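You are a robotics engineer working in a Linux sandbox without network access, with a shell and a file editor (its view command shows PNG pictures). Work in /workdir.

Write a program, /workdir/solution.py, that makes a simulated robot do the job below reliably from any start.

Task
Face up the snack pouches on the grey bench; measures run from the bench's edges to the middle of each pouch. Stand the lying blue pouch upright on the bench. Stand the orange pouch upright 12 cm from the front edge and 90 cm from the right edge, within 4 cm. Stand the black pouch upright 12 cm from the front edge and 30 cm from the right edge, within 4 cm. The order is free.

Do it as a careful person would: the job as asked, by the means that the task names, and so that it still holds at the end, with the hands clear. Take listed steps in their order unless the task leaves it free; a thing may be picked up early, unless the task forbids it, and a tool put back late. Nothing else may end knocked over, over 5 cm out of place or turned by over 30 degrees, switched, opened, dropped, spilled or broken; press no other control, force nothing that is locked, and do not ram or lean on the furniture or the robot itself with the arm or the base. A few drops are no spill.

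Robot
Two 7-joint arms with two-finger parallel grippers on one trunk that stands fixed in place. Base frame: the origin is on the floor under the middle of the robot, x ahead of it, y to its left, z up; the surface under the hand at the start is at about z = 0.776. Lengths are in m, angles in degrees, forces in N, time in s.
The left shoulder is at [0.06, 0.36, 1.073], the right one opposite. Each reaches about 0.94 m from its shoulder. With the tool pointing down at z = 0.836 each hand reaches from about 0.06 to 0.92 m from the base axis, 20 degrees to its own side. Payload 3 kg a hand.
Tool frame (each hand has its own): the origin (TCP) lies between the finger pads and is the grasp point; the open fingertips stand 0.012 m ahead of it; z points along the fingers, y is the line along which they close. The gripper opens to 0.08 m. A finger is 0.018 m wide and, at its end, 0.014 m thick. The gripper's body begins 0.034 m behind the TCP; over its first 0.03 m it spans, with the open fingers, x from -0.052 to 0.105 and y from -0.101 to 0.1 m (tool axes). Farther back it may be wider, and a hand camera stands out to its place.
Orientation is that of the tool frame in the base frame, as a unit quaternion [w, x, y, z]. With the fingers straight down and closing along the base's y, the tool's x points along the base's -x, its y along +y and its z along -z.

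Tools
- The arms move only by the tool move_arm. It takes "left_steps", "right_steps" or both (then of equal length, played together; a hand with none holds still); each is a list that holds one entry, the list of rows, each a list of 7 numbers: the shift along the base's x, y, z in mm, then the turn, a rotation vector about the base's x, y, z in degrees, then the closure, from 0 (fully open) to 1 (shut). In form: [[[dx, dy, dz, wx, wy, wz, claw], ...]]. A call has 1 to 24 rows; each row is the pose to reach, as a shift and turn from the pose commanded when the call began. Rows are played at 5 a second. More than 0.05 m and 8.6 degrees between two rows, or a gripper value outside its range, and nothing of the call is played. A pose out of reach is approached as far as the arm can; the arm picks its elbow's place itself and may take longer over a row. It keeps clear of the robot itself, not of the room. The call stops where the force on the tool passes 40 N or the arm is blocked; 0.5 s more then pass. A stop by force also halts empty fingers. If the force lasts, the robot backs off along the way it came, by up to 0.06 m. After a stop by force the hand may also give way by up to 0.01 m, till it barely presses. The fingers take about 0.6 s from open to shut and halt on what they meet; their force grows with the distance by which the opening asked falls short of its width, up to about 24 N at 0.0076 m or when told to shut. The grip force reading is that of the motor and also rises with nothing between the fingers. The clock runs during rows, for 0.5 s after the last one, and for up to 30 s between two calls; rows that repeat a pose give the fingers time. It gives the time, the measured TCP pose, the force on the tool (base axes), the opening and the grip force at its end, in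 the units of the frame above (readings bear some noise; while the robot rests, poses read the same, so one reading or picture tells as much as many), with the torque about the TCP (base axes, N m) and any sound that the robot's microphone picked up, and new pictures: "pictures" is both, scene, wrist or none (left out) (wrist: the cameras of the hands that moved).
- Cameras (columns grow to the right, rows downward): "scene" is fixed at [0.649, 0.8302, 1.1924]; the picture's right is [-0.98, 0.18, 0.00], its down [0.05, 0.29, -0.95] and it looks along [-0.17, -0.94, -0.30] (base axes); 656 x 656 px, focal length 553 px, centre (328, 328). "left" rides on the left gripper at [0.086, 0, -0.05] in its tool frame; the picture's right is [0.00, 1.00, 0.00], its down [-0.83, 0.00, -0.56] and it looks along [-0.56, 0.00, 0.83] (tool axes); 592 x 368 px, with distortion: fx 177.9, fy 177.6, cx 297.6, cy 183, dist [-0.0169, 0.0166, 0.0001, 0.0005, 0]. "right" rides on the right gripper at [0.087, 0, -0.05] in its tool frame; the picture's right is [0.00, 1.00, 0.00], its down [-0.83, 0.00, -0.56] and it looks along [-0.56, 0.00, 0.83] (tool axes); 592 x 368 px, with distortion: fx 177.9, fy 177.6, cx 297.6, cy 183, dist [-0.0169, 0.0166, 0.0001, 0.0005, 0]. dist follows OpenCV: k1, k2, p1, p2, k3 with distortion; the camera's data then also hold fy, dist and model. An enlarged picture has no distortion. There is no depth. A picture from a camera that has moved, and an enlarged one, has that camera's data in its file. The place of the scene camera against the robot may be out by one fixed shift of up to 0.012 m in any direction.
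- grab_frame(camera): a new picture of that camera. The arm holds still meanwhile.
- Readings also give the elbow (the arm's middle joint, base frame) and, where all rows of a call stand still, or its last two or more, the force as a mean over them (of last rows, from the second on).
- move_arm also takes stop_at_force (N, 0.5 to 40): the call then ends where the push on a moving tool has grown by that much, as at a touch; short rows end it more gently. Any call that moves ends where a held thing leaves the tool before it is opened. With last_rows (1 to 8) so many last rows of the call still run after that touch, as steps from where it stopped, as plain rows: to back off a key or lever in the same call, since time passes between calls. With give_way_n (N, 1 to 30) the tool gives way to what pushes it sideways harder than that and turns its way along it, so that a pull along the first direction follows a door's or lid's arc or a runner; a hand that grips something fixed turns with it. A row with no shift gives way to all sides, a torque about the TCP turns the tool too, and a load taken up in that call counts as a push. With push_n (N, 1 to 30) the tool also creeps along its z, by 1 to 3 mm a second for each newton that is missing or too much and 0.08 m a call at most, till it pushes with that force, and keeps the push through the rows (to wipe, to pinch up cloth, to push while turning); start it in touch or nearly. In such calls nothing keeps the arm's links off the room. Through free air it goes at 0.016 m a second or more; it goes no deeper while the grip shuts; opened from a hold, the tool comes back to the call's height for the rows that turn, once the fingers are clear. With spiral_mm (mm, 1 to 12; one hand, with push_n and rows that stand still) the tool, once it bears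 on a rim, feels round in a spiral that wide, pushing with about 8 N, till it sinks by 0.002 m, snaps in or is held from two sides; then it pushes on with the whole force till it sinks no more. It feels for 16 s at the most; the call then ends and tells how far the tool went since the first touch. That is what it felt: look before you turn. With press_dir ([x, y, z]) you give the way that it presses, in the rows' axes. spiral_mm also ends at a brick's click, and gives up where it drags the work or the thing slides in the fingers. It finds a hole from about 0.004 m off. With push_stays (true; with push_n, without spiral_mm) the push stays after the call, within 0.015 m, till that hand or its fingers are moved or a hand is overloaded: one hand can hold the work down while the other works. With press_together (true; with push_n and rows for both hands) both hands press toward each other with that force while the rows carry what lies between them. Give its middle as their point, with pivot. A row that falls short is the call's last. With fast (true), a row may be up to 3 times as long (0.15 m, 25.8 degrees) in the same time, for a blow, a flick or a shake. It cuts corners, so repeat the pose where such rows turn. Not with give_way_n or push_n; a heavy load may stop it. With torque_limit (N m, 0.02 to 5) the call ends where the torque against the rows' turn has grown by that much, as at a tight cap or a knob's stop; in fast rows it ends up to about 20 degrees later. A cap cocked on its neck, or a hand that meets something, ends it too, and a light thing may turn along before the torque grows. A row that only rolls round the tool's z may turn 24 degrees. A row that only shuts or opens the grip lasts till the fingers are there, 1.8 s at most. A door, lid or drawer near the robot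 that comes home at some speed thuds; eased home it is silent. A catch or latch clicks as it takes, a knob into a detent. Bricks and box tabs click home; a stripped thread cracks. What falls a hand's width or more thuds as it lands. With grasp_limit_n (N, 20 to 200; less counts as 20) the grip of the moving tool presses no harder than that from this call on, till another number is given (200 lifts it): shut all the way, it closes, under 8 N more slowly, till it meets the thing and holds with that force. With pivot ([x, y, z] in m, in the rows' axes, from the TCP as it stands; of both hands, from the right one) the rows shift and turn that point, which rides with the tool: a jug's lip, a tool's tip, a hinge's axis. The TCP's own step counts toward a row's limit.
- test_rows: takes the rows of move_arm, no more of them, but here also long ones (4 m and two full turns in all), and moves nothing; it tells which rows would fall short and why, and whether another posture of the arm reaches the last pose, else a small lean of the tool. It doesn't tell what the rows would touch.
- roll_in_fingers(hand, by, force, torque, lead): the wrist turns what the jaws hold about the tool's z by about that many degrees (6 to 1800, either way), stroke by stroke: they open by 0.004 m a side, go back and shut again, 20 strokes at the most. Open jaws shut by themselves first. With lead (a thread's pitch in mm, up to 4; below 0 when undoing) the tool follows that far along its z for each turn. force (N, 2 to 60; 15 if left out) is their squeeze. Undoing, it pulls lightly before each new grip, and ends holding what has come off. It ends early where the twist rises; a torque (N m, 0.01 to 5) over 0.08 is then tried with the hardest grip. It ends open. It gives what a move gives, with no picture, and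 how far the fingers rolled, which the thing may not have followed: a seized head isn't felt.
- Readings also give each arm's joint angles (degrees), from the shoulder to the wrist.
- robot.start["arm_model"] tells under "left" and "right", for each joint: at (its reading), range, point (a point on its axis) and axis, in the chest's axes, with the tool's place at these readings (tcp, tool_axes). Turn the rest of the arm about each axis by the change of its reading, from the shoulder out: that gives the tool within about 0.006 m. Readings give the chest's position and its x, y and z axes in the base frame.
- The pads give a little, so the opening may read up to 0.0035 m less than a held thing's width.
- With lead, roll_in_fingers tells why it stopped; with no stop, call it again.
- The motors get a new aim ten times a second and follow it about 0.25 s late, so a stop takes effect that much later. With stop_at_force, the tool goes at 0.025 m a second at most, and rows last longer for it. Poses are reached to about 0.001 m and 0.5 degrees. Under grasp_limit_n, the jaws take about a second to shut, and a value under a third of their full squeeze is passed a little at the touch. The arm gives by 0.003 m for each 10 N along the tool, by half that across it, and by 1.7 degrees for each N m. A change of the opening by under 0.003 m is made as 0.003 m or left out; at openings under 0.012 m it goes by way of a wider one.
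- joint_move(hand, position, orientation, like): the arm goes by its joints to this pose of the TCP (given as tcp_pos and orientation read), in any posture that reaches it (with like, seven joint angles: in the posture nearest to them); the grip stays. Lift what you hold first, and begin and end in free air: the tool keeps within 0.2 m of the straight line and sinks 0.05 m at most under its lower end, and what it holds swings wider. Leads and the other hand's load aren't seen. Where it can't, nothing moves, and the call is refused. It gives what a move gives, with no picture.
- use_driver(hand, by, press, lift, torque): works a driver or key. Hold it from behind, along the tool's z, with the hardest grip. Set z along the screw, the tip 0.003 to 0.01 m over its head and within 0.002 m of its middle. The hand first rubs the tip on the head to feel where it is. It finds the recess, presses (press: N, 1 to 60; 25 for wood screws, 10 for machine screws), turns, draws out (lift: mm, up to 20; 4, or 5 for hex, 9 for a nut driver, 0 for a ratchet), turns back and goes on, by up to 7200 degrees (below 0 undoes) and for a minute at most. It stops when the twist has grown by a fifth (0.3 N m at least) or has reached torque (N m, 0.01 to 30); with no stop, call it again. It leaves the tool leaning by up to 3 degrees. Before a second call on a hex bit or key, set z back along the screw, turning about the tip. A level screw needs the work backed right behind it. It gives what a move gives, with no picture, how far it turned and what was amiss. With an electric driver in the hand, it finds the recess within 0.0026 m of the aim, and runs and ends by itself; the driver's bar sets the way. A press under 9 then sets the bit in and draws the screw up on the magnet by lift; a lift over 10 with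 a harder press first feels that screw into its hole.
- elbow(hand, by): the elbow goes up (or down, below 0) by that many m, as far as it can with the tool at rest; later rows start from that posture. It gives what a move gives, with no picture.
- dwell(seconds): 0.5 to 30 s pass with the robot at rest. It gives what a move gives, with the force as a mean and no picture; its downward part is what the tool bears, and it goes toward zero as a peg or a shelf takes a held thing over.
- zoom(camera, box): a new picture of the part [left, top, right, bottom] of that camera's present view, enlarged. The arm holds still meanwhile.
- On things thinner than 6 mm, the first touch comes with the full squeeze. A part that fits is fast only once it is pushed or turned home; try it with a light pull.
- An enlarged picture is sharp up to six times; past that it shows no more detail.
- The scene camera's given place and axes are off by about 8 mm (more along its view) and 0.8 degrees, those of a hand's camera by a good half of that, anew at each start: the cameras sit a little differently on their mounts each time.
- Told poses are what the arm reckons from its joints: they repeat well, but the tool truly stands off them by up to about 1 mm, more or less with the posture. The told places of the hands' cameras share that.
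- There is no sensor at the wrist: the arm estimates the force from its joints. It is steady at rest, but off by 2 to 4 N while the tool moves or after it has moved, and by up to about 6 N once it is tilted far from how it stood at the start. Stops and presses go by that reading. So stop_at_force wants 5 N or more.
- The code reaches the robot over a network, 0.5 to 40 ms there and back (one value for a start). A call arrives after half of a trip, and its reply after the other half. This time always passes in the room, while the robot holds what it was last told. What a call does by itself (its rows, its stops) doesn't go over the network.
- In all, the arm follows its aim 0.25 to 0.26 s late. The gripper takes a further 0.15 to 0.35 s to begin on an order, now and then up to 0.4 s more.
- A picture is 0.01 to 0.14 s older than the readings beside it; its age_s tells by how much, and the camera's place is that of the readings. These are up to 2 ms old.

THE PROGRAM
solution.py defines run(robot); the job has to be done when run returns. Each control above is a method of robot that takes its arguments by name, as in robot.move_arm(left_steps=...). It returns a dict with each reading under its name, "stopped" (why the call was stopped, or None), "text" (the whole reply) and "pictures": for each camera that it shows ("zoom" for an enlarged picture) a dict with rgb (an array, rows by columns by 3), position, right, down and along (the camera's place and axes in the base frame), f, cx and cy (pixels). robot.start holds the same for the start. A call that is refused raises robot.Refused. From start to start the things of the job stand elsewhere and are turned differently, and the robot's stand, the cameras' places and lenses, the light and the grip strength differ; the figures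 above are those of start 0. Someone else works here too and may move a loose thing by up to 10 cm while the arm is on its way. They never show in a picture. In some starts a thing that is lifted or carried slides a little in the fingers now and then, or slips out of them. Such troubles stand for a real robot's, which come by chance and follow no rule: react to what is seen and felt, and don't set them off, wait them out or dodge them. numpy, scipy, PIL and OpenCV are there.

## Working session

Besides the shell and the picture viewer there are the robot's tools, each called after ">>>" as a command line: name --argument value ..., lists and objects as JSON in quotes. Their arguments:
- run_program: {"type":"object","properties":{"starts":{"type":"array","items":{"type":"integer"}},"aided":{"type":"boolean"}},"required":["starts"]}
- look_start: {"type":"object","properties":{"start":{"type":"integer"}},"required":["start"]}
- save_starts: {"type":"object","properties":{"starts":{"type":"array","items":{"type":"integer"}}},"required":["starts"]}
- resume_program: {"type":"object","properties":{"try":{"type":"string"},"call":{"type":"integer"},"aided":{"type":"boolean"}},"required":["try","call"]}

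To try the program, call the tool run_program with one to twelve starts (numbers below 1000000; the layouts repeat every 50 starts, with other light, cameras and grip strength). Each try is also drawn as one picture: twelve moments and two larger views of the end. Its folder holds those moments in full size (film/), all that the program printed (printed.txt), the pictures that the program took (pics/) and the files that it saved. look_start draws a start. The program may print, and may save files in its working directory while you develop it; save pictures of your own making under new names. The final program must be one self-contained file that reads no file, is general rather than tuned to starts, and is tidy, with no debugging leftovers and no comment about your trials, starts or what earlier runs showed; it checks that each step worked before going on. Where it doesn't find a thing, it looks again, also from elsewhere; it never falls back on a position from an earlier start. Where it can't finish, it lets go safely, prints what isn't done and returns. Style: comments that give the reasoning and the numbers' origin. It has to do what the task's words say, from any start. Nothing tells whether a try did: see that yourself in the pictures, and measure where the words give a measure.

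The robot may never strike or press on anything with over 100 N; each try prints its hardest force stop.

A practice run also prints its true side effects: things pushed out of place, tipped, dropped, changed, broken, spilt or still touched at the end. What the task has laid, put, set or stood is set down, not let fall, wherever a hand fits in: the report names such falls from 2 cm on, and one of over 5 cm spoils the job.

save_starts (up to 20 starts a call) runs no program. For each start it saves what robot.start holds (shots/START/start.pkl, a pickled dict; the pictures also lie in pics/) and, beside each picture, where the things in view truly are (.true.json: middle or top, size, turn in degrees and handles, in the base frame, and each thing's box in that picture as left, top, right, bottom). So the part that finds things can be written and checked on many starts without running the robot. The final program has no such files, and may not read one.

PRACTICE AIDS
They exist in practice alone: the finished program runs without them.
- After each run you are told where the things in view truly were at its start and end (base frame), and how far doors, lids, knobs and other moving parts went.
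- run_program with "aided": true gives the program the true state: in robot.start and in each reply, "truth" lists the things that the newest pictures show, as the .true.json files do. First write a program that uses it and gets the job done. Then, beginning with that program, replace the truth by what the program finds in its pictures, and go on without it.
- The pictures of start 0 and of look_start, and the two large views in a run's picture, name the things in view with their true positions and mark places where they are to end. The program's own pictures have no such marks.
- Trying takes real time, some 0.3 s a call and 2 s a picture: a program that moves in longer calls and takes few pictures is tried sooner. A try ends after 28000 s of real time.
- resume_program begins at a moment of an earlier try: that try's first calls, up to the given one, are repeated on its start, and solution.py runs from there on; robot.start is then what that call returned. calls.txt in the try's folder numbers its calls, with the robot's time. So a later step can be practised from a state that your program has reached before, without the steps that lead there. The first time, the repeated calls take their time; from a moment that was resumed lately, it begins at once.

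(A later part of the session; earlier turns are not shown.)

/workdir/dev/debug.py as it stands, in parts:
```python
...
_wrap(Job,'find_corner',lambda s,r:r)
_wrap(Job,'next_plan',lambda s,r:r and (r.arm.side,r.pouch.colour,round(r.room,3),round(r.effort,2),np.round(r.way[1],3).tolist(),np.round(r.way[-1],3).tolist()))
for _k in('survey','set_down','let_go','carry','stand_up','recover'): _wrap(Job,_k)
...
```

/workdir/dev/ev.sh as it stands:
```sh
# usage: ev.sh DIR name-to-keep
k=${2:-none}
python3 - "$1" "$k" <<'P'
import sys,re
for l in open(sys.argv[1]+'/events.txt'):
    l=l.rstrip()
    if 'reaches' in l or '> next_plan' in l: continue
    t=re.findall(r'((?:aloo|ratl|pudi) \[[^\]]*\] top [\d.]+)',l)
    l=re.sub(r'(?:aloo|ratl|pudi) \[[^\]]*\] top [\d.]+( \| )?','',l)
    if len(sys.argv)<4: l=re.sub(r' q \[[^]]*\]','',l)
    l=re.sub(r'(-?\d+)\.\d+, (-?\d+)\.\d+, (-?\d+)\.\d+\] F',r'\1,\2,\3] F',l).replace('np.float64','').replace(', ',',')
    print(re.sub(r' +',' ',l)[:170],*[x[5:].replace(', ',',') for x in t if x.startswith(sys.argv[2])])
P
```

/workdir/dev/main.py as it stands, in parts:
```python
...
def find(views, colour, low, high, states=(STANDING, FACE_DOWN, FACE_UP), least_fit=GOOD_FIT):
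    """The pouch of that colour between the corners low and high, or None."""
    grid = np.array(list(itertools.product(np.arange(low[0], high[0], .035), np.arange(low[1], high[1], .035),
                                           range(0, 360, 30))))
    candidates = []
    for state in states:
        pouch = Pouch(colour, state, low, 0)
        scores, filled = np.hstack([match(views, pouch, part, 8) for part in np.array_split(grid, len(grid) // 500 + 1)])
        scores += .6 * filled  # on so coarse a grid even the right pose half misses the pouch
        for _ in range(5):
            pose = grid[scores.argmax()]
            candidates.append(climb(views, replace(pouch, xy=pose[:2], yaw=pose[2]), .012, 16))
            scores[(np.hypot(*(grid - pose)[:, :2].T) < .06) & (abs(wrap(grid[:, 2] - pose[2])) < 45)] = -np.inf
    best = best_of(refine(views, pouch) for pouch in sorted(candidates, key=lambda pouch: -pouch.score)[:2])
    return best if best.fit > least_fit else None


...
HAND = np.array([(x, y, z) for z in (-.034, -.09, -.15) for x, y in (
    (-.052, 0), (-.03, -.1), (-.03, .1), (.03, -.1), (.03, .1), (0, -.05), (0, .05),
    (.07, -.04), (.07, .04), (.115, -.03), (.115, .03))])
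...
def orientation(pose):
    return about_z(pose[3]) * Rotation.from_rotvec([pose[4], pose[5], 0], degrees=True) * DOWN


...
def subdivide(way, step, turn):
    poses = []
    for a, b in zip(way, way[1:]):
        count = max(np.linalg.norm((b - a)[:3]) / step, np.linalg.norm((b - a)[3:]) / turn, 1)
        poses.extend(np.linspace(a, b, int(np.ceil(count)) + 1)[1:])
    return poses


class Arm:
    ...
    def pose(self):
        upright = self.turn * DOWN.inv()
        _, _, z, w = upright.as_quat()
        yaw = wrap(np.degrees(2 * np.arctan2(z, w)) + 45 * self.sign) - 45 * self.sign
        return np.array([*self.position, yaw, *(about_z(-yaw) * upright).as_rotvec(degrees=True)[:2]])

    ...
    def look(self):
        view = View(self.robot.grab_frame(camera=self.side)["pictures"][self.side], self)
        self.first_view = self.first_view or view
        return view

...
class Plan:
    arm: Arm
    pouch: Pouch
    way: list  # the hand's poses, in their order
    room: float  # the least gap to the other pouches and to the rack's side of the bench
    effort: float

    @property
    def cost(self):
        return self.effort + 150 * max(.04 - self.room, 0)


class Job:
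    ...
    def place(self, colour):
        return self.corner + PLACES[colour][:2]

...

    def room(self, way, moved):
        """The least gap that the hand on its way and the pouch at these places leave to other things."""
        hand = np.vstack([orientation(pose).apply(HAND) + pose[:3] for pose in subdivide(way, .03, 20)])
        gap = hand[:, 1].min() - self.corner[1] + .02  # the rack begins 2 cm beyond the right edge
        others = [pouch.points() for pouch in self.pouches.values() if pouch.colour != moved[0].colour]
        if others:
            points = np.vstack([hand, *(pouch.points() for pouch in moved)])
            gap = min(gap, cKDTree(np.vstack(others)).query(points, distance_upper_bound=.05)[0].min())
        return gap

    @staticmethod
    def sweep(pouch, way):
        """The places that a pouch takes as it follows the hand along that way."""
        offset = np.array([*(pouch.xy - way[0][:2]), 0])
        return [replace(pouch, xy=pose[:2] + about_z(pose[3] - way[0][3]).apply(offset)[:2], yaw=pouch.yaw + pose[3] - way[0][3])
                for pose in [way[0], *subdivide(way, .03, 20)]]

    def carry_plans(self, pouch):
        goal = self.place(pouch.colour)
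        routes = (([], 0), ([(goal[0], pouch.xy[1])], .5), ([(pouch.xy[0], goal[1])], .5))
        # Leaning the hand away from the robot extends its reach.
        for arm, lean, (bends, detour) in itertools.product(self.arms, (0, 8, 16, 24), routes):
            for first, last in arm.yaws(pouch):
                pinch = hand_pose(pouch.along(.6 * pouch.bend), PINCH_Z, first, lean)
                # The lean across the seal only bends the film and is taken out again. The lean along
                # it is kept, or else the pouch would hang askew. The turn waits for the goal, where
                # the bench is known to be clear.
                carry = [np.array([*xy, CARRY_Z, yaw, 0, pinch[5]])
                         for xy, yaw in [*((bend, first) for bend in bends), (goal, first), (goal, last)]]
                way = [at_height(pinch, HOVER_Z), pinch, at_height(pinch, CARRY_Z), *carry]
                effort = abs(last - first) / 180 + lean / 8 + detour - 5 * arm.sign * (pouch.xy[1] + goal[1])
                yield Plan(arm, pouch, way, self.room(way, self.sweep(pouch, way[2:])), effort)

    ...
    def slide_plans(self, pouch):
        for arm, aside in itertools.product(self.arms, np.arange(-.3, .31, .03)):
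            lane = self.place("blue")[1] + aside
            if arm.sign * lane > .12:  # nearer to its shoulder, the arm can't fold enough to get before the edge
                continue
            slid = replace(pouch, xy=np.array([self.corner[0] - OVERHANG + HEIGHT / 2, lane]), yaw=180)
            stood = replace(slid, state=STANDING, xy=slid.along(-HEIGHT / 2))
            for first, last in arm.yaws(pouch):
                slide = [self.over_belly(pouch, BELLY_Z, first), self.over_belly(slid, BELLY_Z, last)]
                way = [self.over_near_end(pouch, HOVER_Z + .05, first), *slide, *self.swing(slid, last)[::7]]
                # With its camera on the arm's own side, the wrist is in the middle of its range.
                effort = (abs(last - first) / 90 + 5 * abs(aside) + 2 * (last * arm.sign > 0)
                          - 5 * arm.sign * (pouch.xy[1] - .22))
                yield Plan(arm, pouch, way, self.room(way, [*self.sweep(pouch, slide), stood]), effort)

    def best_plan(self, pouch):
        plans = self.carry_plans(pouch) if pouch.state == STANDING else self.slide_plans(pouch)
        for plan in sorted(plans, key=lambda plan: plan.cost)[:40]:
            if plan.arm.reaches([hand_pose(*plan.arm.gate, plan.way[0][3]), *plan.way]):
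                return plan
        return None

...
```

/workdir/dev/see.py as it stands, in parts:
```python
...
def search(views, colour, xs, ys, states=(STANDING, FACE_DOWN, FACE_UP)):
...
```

>>> run_program --starts '[1,26,2,3,14,8,4,9,19,13,12]' --aided true

```text
start 1: the program ran to its end; ended at 161 s after 95 calls; force stops 0; side effects: none; picture: runs/024_start1/film.png
truly, at the start (base frame, m): aloo sev pouch middle [0.649, 0.03, 0.814], turned -90.0 degrees; filling bench top [0.85, 0.31, 0.776], turned -90.0 degrees; ratlami sev pouch middle [0.754, 0.221, 0.917], turned -19.0 degrees; pudina mix pouch middle [0.815, -0.436, 0.917], turned -47.0 degrees
truly, at the end (base frame, m): aloo sev pouch middle [0.706, 0.059, 0.916]; filling bench top [0.85, 0.31, 0.776], turned -90.0 degrees; ratlami sev pouch middle [0.57, 0.357, 0.917]; pudina mix pouch middle [0.563, -0.229, 0.917]
truly, parts that move: scanner clear key slides from 0 (shut) to 3 (open) mm: -0 at the start, -0 to -0 on the way, -0 at the end
variant ('left', False, 0)
Done: the orange pouch is standing, 12.2 cm from the front edge and 88.7 cm from the right edge.
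Done: the blue pouch is standing, 26.5 cm from the front edge and 58.9 cm from the right edge.
Done: the black pouch is standing, 12.5 cm from the front edge and 30.1 cm from the right edge.

start 26: the program ran to its end; ended at 154 s after 99 calls; force stops 0; side effects: none; picture: runs/024_start26/film.png
truly, at the start (base frame, m): aloo sev pouch middle [0.549, 0.08, 0.814], turned -90.0 degrees; filling bench top [0.75, 0.36, 0.776], turned -90.0 degrees; ratlami sev pouch middle [0.654, 0.352, 0.917], turned 48.0 degrees; pudina mix pouch middle [0.712, -0.27, 0.917], turned -137.0 degrees; lid middle [0.675, 0.565, 0.835], turned -88.0 degrees; vanilla round pack middle [0.47, 0.65, 0.798], turned -90.0 degrees; food box middle [0.675, 0.565, 0.806], turned -88.0 degrees
truly, at the end (base frame, m): aloo sev pouch middle [0.604, 0.108, 0.916]; filling bench top [0.75, 0.36, 0.776], turned -90.0 degrees; ratlami sev pouch middle [0.473, 0.4, 0.917]; pudina mix pouch middle [0.469, -0.191, 0.917]
truly, parts that move: scanner clear key slides from 0 (shut) to 3 (open) mm: -0 at the start, -0 to -0 on the way, -0 at the end; print key slides from 0 (shut) to 3 (open) mm: -0 at the start, -0 to -0 on the way, -0 at the end
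variant ('left', False, 0)
Done: the orange pouch is standing, 12.4 cm from the front edge and 88.7 cm from the right edge.
Done: the blue pouch is standing, 25.7 cm from the front edge and 59.5 cm from the right edge.
Done: the black pouch is standing, 12.8 cm from the front edge and 29.7 cm from the right edge.

start 2: the program ran to its end; ended at 137 s after 88 calls; force stops 0; side effects: none; picture: runs/024_start2/film.png
truly, at the start (base frame, m): aloo sev pouch middle [0.549, 0.08, 0.814], turned -90.0 degrees; filling bench top [0.75, 0.36, 0.776], turned -90.0 degrees; ratlami sev pouch middle [0.713, 0.31, 0.917], turned 178.0 degrees; pudina mix pouch middle [0.727, -0.144, 0.917], turned 19.0 degrees; vanilla round pack middle [0.47, 0.65, 0.798], turned -90.0 degrees; lid middle [0.675, 0.565, 0.835], turned -88.0 degrees
truly, at the end (base frame, m): aloo sev pouch middle [0.587, 0.102, 0.916]; filling bench top [0.75, 0.36, 0.776], turned -90.0 degrees; ratlami sev pouch middle [0.472, 0.421, 0.917]; pudina mix pouch middle [0.468, -0.194, 0.917]
truly, parts that move: print key slides from 0 (shut) to 3 (open) mm: -0 at the start, -0 to -0 on the way, -0 at the end
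variant ('left', False, 150)
Done: the orange pouch is standing, 12.9 cm from the front edge and 90.2 cm from the right edge.
Done: the blue pouch is standing, 23.9 cm from the front edge and 58.5 cm from the right edge.
Done: the black pouch is standing, 12.1 cm from the front edge and 29.6 cm from the right edge.

start 3: the program ran to its end; ended at 473 s after 428 calls; force stops 0; side effects: pudina tipped; aloo fallen was dropped, not set down; aloo sev pouch was let fall 9 cm into its place; picture: runs/024_start3/film.png
truly, at the start (base frame, m): aloo sev pouch middle [0.649, 0.03, 0.814], turned -90.0 degrees; ratlami sev pouch middle [0.788, 0.256, 0.917], turned -55.0 degrees; pudina mix pouch middle [0.828, -0.232, 0.917], turned -131.0 degrees; lid middle [0.775, 0.515, 0.835], turned -88.0 degrees; vanilla round pack middle [0.57, 0.6, 0.798], turned -90.0 degrees; food box middle [0.775, 0.515, 0.806], turned -88.0 degrees
truly, at the end (base frame, m): aloo sev pouch middle [0.48, 0.084, 0.8]; filling bench top [0.85, 0.31, 0.776], turned -90.0 degrees; ratlami sev pouch middle [0.56, 0.371, 0.917]; pudina mix pouch middle [0.754, -0.015, 0.802]
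truly, parts that move: print key slides from 0 (shut) to 3 (open) mm: -0 at the start, -0 to -0 on the way, -0 at the end
variant ('black', True, 0)
Looking again: the black pouch is not where it lay
Looking again: stopped in row 18 (right hand): the held thing left the tool; the commanded pose is now the measured one
Looking again: the right hand fell short
Done: the orange pouch is standing, 11.6 cm from the front edge and 89.5 cm from the right edge.
Not done: the blue pouch is face down, 3.1 cm from the front edge and 60.7 cm from the right edge.
Not done: the black pouch is face up, 29.2 cm from the front edge and 51.7 cm from the right edge.

start 14: the program ran to its end; ended at 473 s after 280 calls; force stops 0; side effects: aloo fallen on the floor; aloo fallen is still touched; aloo fallen was dropped, not set down; aloo sev pouch was let fall 71 cm into its place; picture: runs/024_start14/film.png
truly, at the start (base frame, m): aloo sev pouch middle [0.599, -0.02, 0.814], turned -90.0 degrees; filling bench top [0.8, 0.26, 0.776], turned -90.0 degrees; ratlami sev pouch middle [0.672, 0.233, 0.917], turned -175.0 degrees; pudina mix pouch middle [0.788, -0.298, 0.917], turned 36.0 degrees; lid middle [0.725, 0.465, 0.835], turned -88.0 degrees; vanilla round pack middle [0.52, 0.55, 0.798], turned -90.0 degrees
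truly, at the end (base frame, m): aloo sev pouch middle [0.333, 0.094, 0.043]; filling bench top [0.8, 0.26, 0.776], turned -90.0 degrees; ratlami sev pouch middle [0.515, 0.293, 0.917]; pudina mix pouch middle [0.512, -0.284, 0.917]
truly, parts that move: print key slides from 0 (shut) to 3 (open) mm: -0 at the start, -0 to -0 on the way, -0 at the end
variant ('black', True, 0)
Looking again: the black pouch is not where it lay
Looking again: the black pouch is not where it lay
Done: the orange pouch is standing, 11.8 cm from the front edge and 88.3 cm from the right edge.
Not done: the blue pouch was not found.
Done: the black pouch is standing, 11.9 cm from the front edge and 30.5 cm from the right edge.

start 8: the program ran to its end; ended at 287 s after 210 calls; force stops 0; side effects: pudina tipped; pudina was dropped, not set down; pudina mix pouch was let fall 10 cm into its place; picture: runs/024_start8/film.png
truly, at the start (base frame, m): aloo sev pouch middle [0.549, 0.03, 0.814], turned -90.0 degrees; filling bench top [0.75, 0.31, 0.776], turned -90.0 degrees; ratlami sev pouch middle [0.725, 0.265, 0.917], turned 172.0 degrees; pudina mix pouch middle [0.708, -0.386, 0.917], turned 161.0 degrees; lid middle [0.675, 0.515, 0.835], turned -88.0 degrees; food box middle [0.675, 0.515, 0.806], turned -88.0 degrees
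truly, at the end (base frame, m): aloo sev pouch middle [0.595, 0.061, 0.916]; filling bench top [0.75, 0.31, 0.776], turned -90.0 degrees; ratlami sev pouch middle [0.47, 0.357, 0.917]; pudina mix pouch middle [0.654, -0.192, 0.802]
truly, parts that move: print key slides from 0 (shut) to 3 (open) mm: -0 at the start, -0 to -0 on the way, -0 at the end
variant ('black', True, 0)
Looking again: the black pouch is not where it lay
Done: the orange pouch is standing, 12.4 cm from the front edge and 88.0 cm from the right edge.
Done: the blue pouch is standing, 25.1 cm from the front edge and 58.9 cm from the right edge.
Not done: the black pouch is face up, 29.9 cm from the front edge and 34.4 cm from the right edge.

start 4: the program ran to its end; ended at 193 s after 179 calls; force stops 0; side effects: aloo fallen was dropped, not set down; aloo sev pouch was let fall 11 cm into its place; picture: runs/024_start4/film.png
truly, at the start (base frame, m): aloo sev pouch middle [0.549, 0.03, 0.814], turned -90.0 degrees; filling bench top [0.75, 0.31, 0.776], turned -90.0 degrees; ratlami sev pouch middle [0.707, 0.305, 0.917], turned -170.0 degrees; pudina mix pouch middle [0.727, -0.357, 0.917], turned 53.0 degrees; lid middle [0.675, 0.515, 0.835], turned -88.0 degrees; food box middle [0.675, 0.515, 0.806], turned -88.0 degrees; vanilla round pack middle [0.47, 0.6, 0.798], turned -90.0 degrees
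truly, at the end (base frame, m): aloo sev pouch middle [0.829, 0.046, 0.802]; filling bench top [0.75, 0.31, 0.776], turned -90.0 degrees; ratlami sev pouch middle [0.47, 0.363, 0.917]; pudina mix pouch middle [0.463, -0.237, 0.917]
truly, parts that move: print key slides from 0 (shut) to 3 (open) mm: -0 at the start, -0 to -0 on the way, -0 at the end; label printer lid turns from 0 (shut) to 105 (open) degrees: -0 at the start, -0 to -0 on the way, -0 at the end
variant ('blue', True, 0)
Done: the orange pouch is standing, 12.1 cm from the front edge and 90.4 cm from the right edge.
Not done: the blue pouch is face up, 47.7 cm from the front edge and 59.1 cm from the right edge.
Done: the black pouch is standing, 12.3 cm from the front edge and 30.3 cm from the right edge.

start 9: the program ran to its end; ended at 188 s after 185 calls; force stops 0; side effects: aloo fallen was dropped, not set down; aloo sev pouch was let fall 11 cm into its place; picture: runs/024_start9/film.png
truly, at the start (base frame, m): aloo sev pouch middle [0.649, 0.08, 0.814], turned -90.0 degrees; filling bench top [0.85, 0.36, 0.776], turned -90.0 degrees; ratlami sev pouch middle [0.755, 0.377, 0.917], turned -175.0 degrees; pudina mix pouch middle [0.843, -0.354, 0.917], turned -143.0 degrees; vanilla round pack middle [0.57, 0.65, 0.798], turned -90.0 degrees; lid middle [0.775, 0.565, 0.835], turned -88.0 degrees; food box middle [0.775, 0.565, 0.806], turned -88.0 degrees
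truly, at the end (base frame, m): aloo sev pouch middle [0.934, 0.093, 0.802]; filling bench top [0.85, 0.36, 0.776], turned -90.0 degrees; ratlami sev pouch middle [0.569, 0.411, 0.917]; pudina mix pouch middle [0.561, -0.182, 0.917]
truly, parts that move: print key slides from 0 (shut) to 3 (open) mm: -0 at the start, -0 to -0 on the way, -0 at the end
variant ('blue', True, 0)
Done: the orange pouch is standing, 12.3 cm from the front edge and 89.3 cm from the right edge.
Not done: the blue pouch is face up, 48.1 cm from the front edge and 57.5 cm from the right edge.
Done: the black pouch is standing, 12.1 cm from the front edge and 30.1 cm from the right edge.

start 19: the program ran to its end; ended at 316 s after 181 calls; force stops 0; side effects: pudina tipped; picture: runs/024_start19/film.png
truly, at the start (base frame, m): aloo sev pouch middle [0.549, 0.03, 0.814], turned -90.0 degrees; filling bench top [0.75, 0.31, 0.776], turned -90.0 degrees; ratlami sev pouch middle [0.632, 0.31, 0.917], turned 34.0 degrees; pudina mix pouch middle [0.73, -0.242, 0.917], turned -177.0 degrees; lid middle [0.675, 0.515, 0.835], turned -88.0 degrees; food box middle [0.675, 0.515, 0.806], turned -88.0 degrees; vanilla round pack middle [0.47, 0.6, 0.798], turned -90.0 degrees
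truly, at the end (base frame, m): aloo sev pouch middle [0.598, 0.15, 0.916]; filling bench top [0.75, 0.31, 0.776], turned -90.0 degrees; ratlami sev pouch middle [0.468, 0.366, 0.917]; pudina mix pouch middle [0.552, -0.056, 0.802]
truly, parts that move: print key slides from 0 (shut) to 3 (open) mm: -0 at the start, -0 to -0 on the way, -0 at the end
variant ('black', False, 150)
Looking again: the black pouch is not where it lay
Looking again: the black pouch is not where it lay
Looking again: the black pouch is not where it lay
Looking again: the black pouch is not where it lay
Done: the orange pouch is standing, 11.9 cm from the front edge and 89.3 cm from the right edge.
Done: the blue pouch is standing, 24.8 cm from the front edge and 67.9 cm from the right edge.
Not done: the black pouch is face down, 19.4 cm from the front edge and 47.8 cm from the right edge.

start 13: the program ran to its end; ended at 145 s after 84 calls; force stops 0; side effects: pudina tipped; pudina was dropped, not set down; pudina mix pouch was let fall 10 cm into its place; picture: runs/024_start13/film.png
truly, at the start (base frame, m): aloo sev pouch middle [0.599, 0.03, 0.814], turned -90.0 degrees; filling bench top [0.8, 0.31, 0.776], turned -90.0 degrees; ratlami sev pouch middle [0.742, 0.29, 0.917], turned -130.0 degrees; pudina mix pouch middle [0.763, -0.235, 0.917], turned 155.0 degrees; vanilla round pack middle [0.52, 0.6, 0.798], turned -90.0 degrees; lid middle [0.725, 0.515, 0.835], turned -88.0 degrees
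truly, at the end (base frame, m): aloo sev pouch middle [0.641, 0.058, 0.916]; filling bench top [0.8, 0.31, 0.776], turned -90.0 degrees; ratlami sev pouch middle [0.514, 0.367, 0.917]; pudina mix pouch middle [0.851, -0.042, 0.801]
truly, parts that move: print key slides from 0 (shut) to 3 (open) mm: -0 at the start, -0 to -0 on the way, -0 at the end
variant ('black', False, 150)
Done: the orange pouch is standing, 11.7 cm from the front edge and 90.2 cm from the right edge.
Done: the blue pouch is standing, 24.8 cm from the front edge and 59.7 cm from the right edge.
Not done: the black pouch was not found.

start 12: the program ran to its end; ended at 411 s after 277 calls; force stops 0; side effects: pudina tipped; pudina was dropped, not set down; pudina mix pouch was let fall 9 cm into its place; picture: runs/024_start12/film.png
truly, at the start (base frame, m): aloo sev pouch middle [0.549, 0.08, 0.814], turned -90.0 degrees; ratlami sev pouch middle [0.682, 0.306, 0.917], turned 88.0 degrees; pudina mix pouch middle [0.72, -0.399, 0.917], turned 100.0 degrees; lid middle [0.675, 0.565, 0.835], turned -88.0 degrees
truly, at the end (base frame, m): aloo sev pouch middle [0.606, 0.09, 0.916]; filling bench top [0.75, 0.36, 0.776], turned -90.0 degrees; ratlami sev pouch middle [0.472, 0.416, 0.917]; pudina mix pouch middle [0.448, -0.115, 0.802]
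truly, parts that move: print key slides from 0 (shut) to 3 (open) mm: -0 at the start, -0 to -0 on the way, -0 at the end
variant ('black', False, 150)
Looking again: the black pouch is not where it lay
Looking again: stopped in row 12 (right hand): the held thing left the tool; the commanded pose is now the measured one
Done: the orange pouch is standing, 12.4 cm from the front edge and 91.0 cm from the right edge.
Done: the blue pouch is standing, 26.0 cm from the front edge and 58.5 cm from the right edge.
Not done: the black pouch is face down, 9.4 cm from the front edge and 37.9 cm from the right edge.
```

```bash
cd /workdir && for s in 14 19; do echo == $s; bash dev/ev.sh runs/024_start$s pudi | sed -n '/TOPPLE/,$p' | grep -e 'find black' -e 'find None' -e 'next_plan' -e SETB -e '> pinch' | cut -c1-170 | uniq -f1 | head -42; done
```

```text
== 14
 77.1 find black face up [0.726,-0.291] 0 b 0 fit 0.53 sc 0.033
 77.1 < next_plan ('left','orange',(0.743),(-2.17),[0.661,0.232,1.028,-178.487,0.0,0.0],[0.517,0.308,1.082,-90.0,0.0,0.0])
 93.8 > pinch
 120.3 find black face up [0.726,-0.291] 1 b 0 fit 0.50 sc 0.031
 120.3 < next_plan ('right','blue',(0.474),(-1.19),[0.633,-0.022,0.852,88.568,-8.0,0.0],[0.66,0.008,1.082,90.0,-10.0,0.0])
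 151.7 > pinch
 175.4 find black face up [0.726,-0.291] 1 b 0 fit 0.49 sc 0.030
 175.4 < next_plan ('right','black',(0.002),(-0.57),[0.686,-0.292,0.852,-88.568,-8.0,0.0],[0.66,0.008,1.082,90.0,-10.0,0.0])
 189.9 find black face up [0.739,-0.282] 1 b 0 fit 0.68 sc 0.552
 193.6 find black face up [0.738,-0.283] 1 b 0 fit 0.75 sc 0.862
 204.7 find black face up [0.318,-0.162] 106 b 0 fit 0.55 sc 0.140
 204.7 SETBACK stand_up the black pouch is not where it lay
 212.5 find black face up [0.693,-0.194] 33 b 0 fit 0.56 sc 0.046
 212.5 < next_plan ('left','blue',(0.568),(0.74),[0.423,0.083,0.852,-97.001,8.0,-0.0],[0.66,0.008,1.082,-90.0,10.0,-0.0])
 251.9 > pinch
 274.0 find black face up [0.693,-0.194] 33 b 0 fit 0.44 sc 0.036
 274.0 < next_plan ('right','black',(0.003),(-0.44),[0.659,-0.216,0.852,-57.215,-8.0,0.0],[0.66,0.008,1.082,90.0,-10.0,0.0])
 285.2 find black face up [0.696,-0.182] 41 b 0 fit 0.74 sc 0.614
 289.3 find black face up [0.698,-0.178] 44 b 0 fit 0.69 sc 0.814
 298.6 find black face up [0.635,0.065] 84 b 0 fit 0.70 sc 0.137
 298.6 SETBACK stand_up the black pouch is not where it lay
 306.5 find None
 306.5 find black face up [0.629,0.063] 80 b 0 fit 0.42 sc 0.048
 313.5 find None
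 324.1 < next_plan ('right','black',(0.049),(0.47),[0.622,0.023,0.852,-10.027,-8.0,0.0],[0.66,-0.022,1.082,90.0,-10.0,0.0])
 332.7 find black face up [0.634,0.067] 80 b 0 fit 0.77 sc 0.646
 336.5 find black face up [0.634,0.064] 80 b 0 fit 0.69 sc 0.814
 342.7 find black face up [0.502,0.029] 147 b 0 fit 0.56 sc 0.277
 347.2 find black face up [0.503,0.03] 146 b 0 fit 0.68 sc 0.806
 351.6 find black face up [0.477,-0.014] 176 b 0 fit 0.73 sc 0.587
 359.1 > pinch
 390.7 find None
 390.7 find black standing [0.694,-0.032] 1 b 0.024 fit 0.75 sc 0.116
 398.1 find None
 409.1 < next_plan ('right','black',(0.202),(-0.63),[0.708,-0.032,1.028,-88.568,0.0,-0.0],[0.517,-0.292,1.082,90.0,0.0,-0.0])
 421.2 > pinch
 455.5 find None
 455.5 find black standing [0.516,-0.287] 179 b 0.024 fit 0.64 sc 0.072
 462.0 find None
== 19
 28.7 find black face down [0.74,-0.085] 61 b 0 fit 0.31 sc 0.026
 28.7 < next_plan ('left','orange',(0.758),(-2.68),[0.627,0.304,1.028,37.001,-0.0,-0.0],[0.47,0.367,1.082,-90.0,0.0,-0.0])
 40.4 > pinch
 70.2 find black face down [0.74,-0.089] 63 b 0 fit 0.35 sc 0.029
 70.2 < next_plan ('right','blue',(0.014),(-0.94),[0.584,0.03,0.852,91.432,-8.0,-0.0],[0.613,0.067,1.082,90.0,-10.0,0.0])
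 101.3 > pinch
 130.5 find black face down [0.706,-0.072] 94 b 0 fit 0.74 sc 0.078
 130.5 < next_plan ('right','blue',(0.513),(-0.23),[0.458,0.076,0.852,87.135,-8.0,0.0],[0.613,0.157,1.082,90.0,-10.0,0.0])
 160.0 > pinch
 185.8 find None
 198.4 find black face down [0.698,-0.076] 87 b 0 fit 0.59 sc 0.062
 198.4 < next_plan ('right','black',(0.019),(0.45),[0.696,-0.115,0.852,-2.865,-8.0,0.0],[0.613,-0.113,1.082,90.0,-10.0,0.0])
 206.2 find black face down [0.714,-0.07] 94 b 0 fit 0.91 sc 0.726
 210.2 find black face down [0.719,-0.077] 96 b 0 fit 0.44 sc 0.492
 219.4 find black face down [0.254,-0.046] -91 b 0 fit 0.49 sc 0.204
 219.4 SETBACK stand_up the black pouch is not where it lay
 227.7 find black face down [0.681,-0.094] 69 b 0 fit 0.37 sc 0.038
 227.7 < next_plan ('right','black',(0.022),(0.57),[0.666,-0.131,0.852,-21.406,-8.0,0.0],[0.613,-0.113,1.082,90.0,-10.0,0.0])
 238.7 find black face down [0.693,-0.093] 71 b 0 fit 0.91 sc 0.729
 242.5 find black face down [0.694,-0.1] 73 b 0 fit 0.45 sc 0.498
 250.4 find black face down [0.258,-0.046] -93 b 0 fit 0.41 sc 0.172
 250.4 SETBACK stand_up the black pouch is not where it lay
 257.5 find black face down [0.654,-0.105] 63 b 0 fit 0.71 sc 0.075
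 257.5 < next_plan ('right','black',(0.037),(0.58),[0.636,-0.14,0.852,-27.215,-8.0,0.0],[0.613,-0.113,1.082,90.0,-10.0,0.0])
 268.3 find black face down [0.662,-0.106] 66 b 0 fit 0.93 sc 0.759
 272.0 find black face down [0.675,-0.108] 74 b 0 fit 0.47 sc 0.444
 279.0 find black face down [0.234,-0.235] 80 b 0 fit 0.55 sc 0.187
 279.0 SETBACK stand_up the black pouch is not where it lay
 286.2 find black face down [0.607,-0.081] 66 b 0 fit 0.80 sc 0.097
 286.2 < next_plan ('right','black',(0.016),(0.67),[0.591,-0.117,0.852,-24.431,-8.0,0.0],[0.613,-0.113,1.082,90.0,-10.0,0.0])
 298.2 find black face down [0.612,-0.083] 66 b 0 fit 0.92 sc 0.770
 301.8 find black face down [0.583,-0.08] 69 b 0 fit 0.17 sc 0.257
 308.5 find black face down [0.25,-0.046] -90 b 0 fit 0.41 sc 0.173
 308.5 SETBACK stand_up the black pouch is not where it lay
 315.5 find black face down [0.544,-0.055] 77 b 0 fit 0.76 sc 0.111
```

View /workdir/runs/024_start14/film.png

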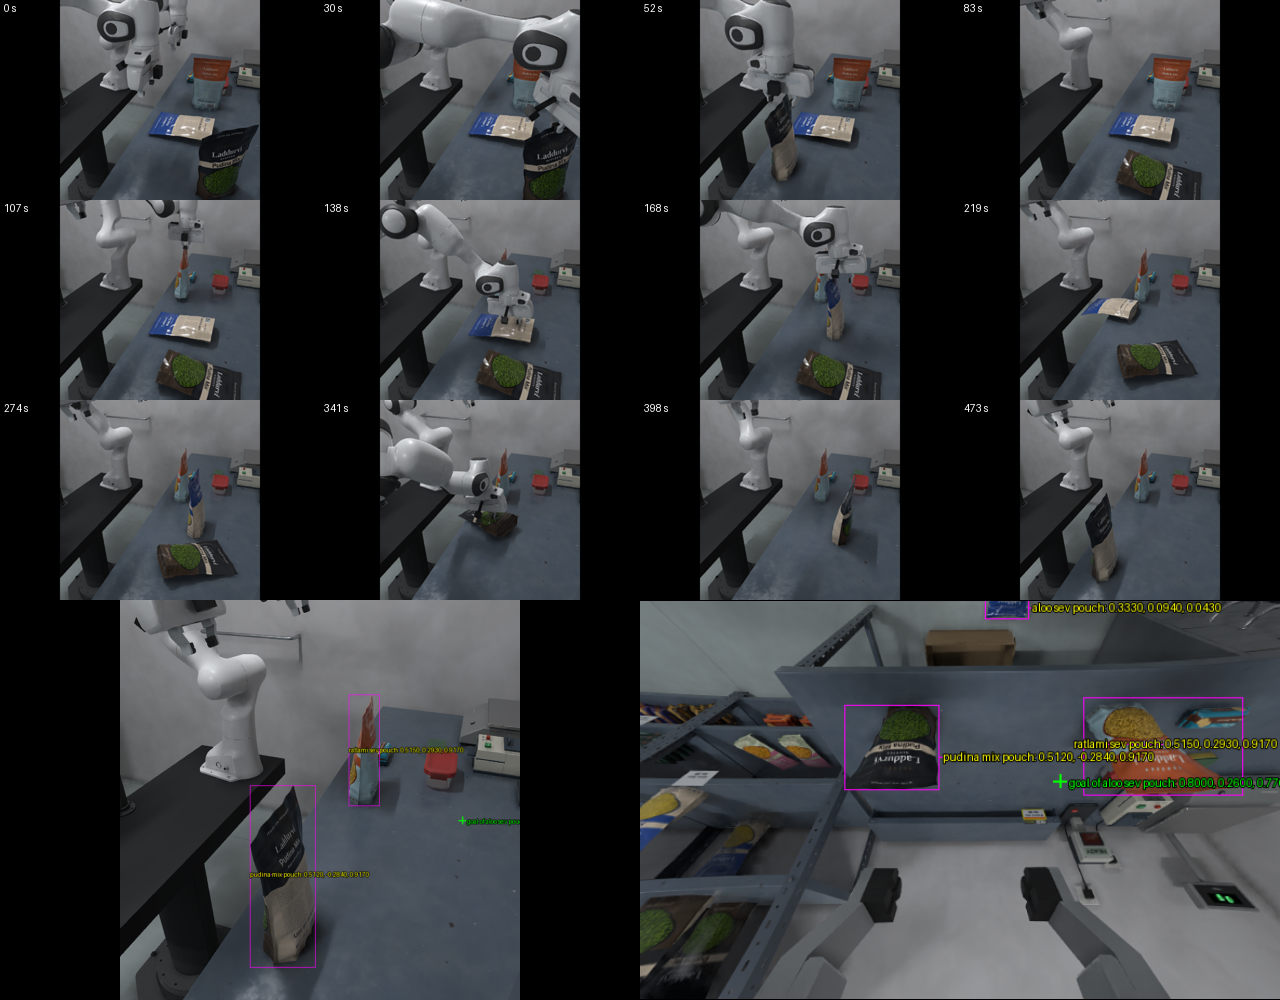

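```bash
cd /workdir && python3 - <<'P'
import glob,re,collections
C=collections.Counter(); rooms=[]
for d in sorted(glob.glob('runs/02[34]_*')):
    L=open(d+'/events.txt').read().split('\n')
    for i,l in enumerate(L):
        if '> pinch' in l:
            r=[]
            for m in L[i+1:i+5]:
                k=re.search(r'w ([\d.]+) ([\d.]+)',m)
                if not k: break
                r.append((float(k[1]),float(k[2])))
                if r[-1][1]>12 and r[-1][0]<.004: break
            C[len(r)]+=1
            if len(r)>2: print(d,r)
print(C)
for d in sorted(glob.glob('runs/02[13]_*')+glob.glob('runs/018_*')):
    for l in open(d+'/events.txt'):
        m=re.search(r"next_plan \('(\w+)', '(\w+)', np.float64\((-?[\d.]+)\)",l)
        if m: rooms.append((float(m[3]),d[5:],m[2]))
print(sorted(rooms)[:12])
P
for s in 3 11 7; do grep -o "aloo \[[^]]*\]" runs/021_start$s/events.txt | uniq | head -4 | tr '\n' ' '; echo; done
```

```text
Counter({1: 78})
[(0.013, '018_start1', 'black'), (0.015, '023_start1', 'black'), (0.015, '023_start1', 'black'), (0.018, '023_start1', 'black'), (0.029, '021_start23', 'black'), (0.031, '023_start23', 'black'), (0.041, '023_start21', 'black'), (0.043, '021_start21', 'black'), (0.052, '018_start16', 'black'), (0.054, '021_start7', 'black'), (0.057, '018_start7', 'black'), (0.059, '018_start12', 'black')]
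aloo [0.649, 0.03, 0.814] aloo [0.647, 0.03, 0.8] aloo [0.54, 0.049, 0.799] aloo [0.539, 0.049, 0.799] 
aloo [0.649, 0.08, 0.814] aloo [0.647, 0.08, 0.8] aloo [0.541, 0.079, 0.799] aloo [0.54, 0.078, 0.799] 
aloo [0.649, 0.03, 0.814] aloo [0.685, -0.009, 0.814] aloo [0.683, -0.008, 0.8] aloo [0.683, -0.009, 0.8] 
```

```bash
cd /workdir && python3 - <<'P'
s=open('dev/main.py').read()
def rep(a,b):
    global s
    assert s.count(a)==1,(s.count(a),a)
    s=s.replace(a,b)
rep('''    room: float  # the least gap to the other pouches and to the rack's side of the bench
    effort: float

    @property
    def cost(self):
        return self.effort + 150 * max(.04 - self.room, 0)
''','''    room: float  # the least gap to the other pouches
    cost: float
''')
a=s.index('    def room(self, way, moved):'); b=s.index('    @staticmethod\n    def sweep')
s=s[:a]+'''    def rate(self, arm, pouch, way, places, effort):
        """The plan for this way of the hand and these places of the pouch; gaps under 4 cm add to its cost."""
        hand = np.vstack([orientation(pose).apply(HAND) + pose[:3] for pose in subdivide(way, .03, 20)])
        to_rack = hand[:, 1].min() - self.corner[1] + .02  # it begins 2 cm beyond the right edge
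        others = [other.points() for other in self.pouches.values() if other.colour != pouch.colour]
        room = np.inf
        if others:
            points = np.vstack([hand, *(place.points() for place in places)])
            room = cKDTree(np.vstack(others)).query(points, distance_upper_bound=.05)[0].min()
        return Plan(arm, pouch, way, room, effort + 150 * max(.04 - min(room, to_rack), 0))

'''+s[b:]
rep('''                for pose in [way[0], *subdivide(way, .03, 20)]]''','''                for pose in subdivide(way, .03, 20)]''')
rep('''yield Plan(arm, pouch, way, self.room(way, self.sweep(pouch, way[2:])), effort)''','''yield self.rate(arm, pouch, way, self.sweep(pouch, way[2:]), effort)''')
rep('''yield Plan(arm, pouch, way, self.room(way, [*self.sweep(pouch, slide), stood]), effort)''','''yield self.rate(arm, pouch, way, [*self.sweep(pouch, slide), stood], effort)''')
rep('''        for plan in sorted(plans, key=lambda plan: plan.cost)[:40]:
''','''        # Better to leave a pouch as it is than to knock another one over for it.
        for plan in sorted((plan for plan in plans if plan.room > .006), key=lambda plan: plan.cost)[:40]:
''')
rep('''    return best if best.fit > least_fit else None''','''    return best if best.fit > least_fit and np.all((low < best.xy) & (best.xy < high)) else None''')
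rep('''    @staticmethod
    def find_lying(arm, pouch, least_fit):
        found = find([arm.look()], pouch.colour, pouch.xy - .12, pouch.xy + .13, [pouch.state], least_fit)
''','''    def find_lying(self, arm, pouch, least_fit):
        low = np.maximum(pouch.xy - .12, self.corner)
        found = find([arm.look()], pouch.colour, low, pouch.xy + .13, [pouch.state], least_fit)
''')
open('dev/main.py','w').write(s)
d=open('dev/debug.py').read()
d=d.replace("round(r.effort,2)","round(r.cost,2)")
open('dev/debug.py','w').write(d)
P
cat dev/main.py dev/debug.py > solution.py; python3 -c "import solution"
```

```text
(no output)
```

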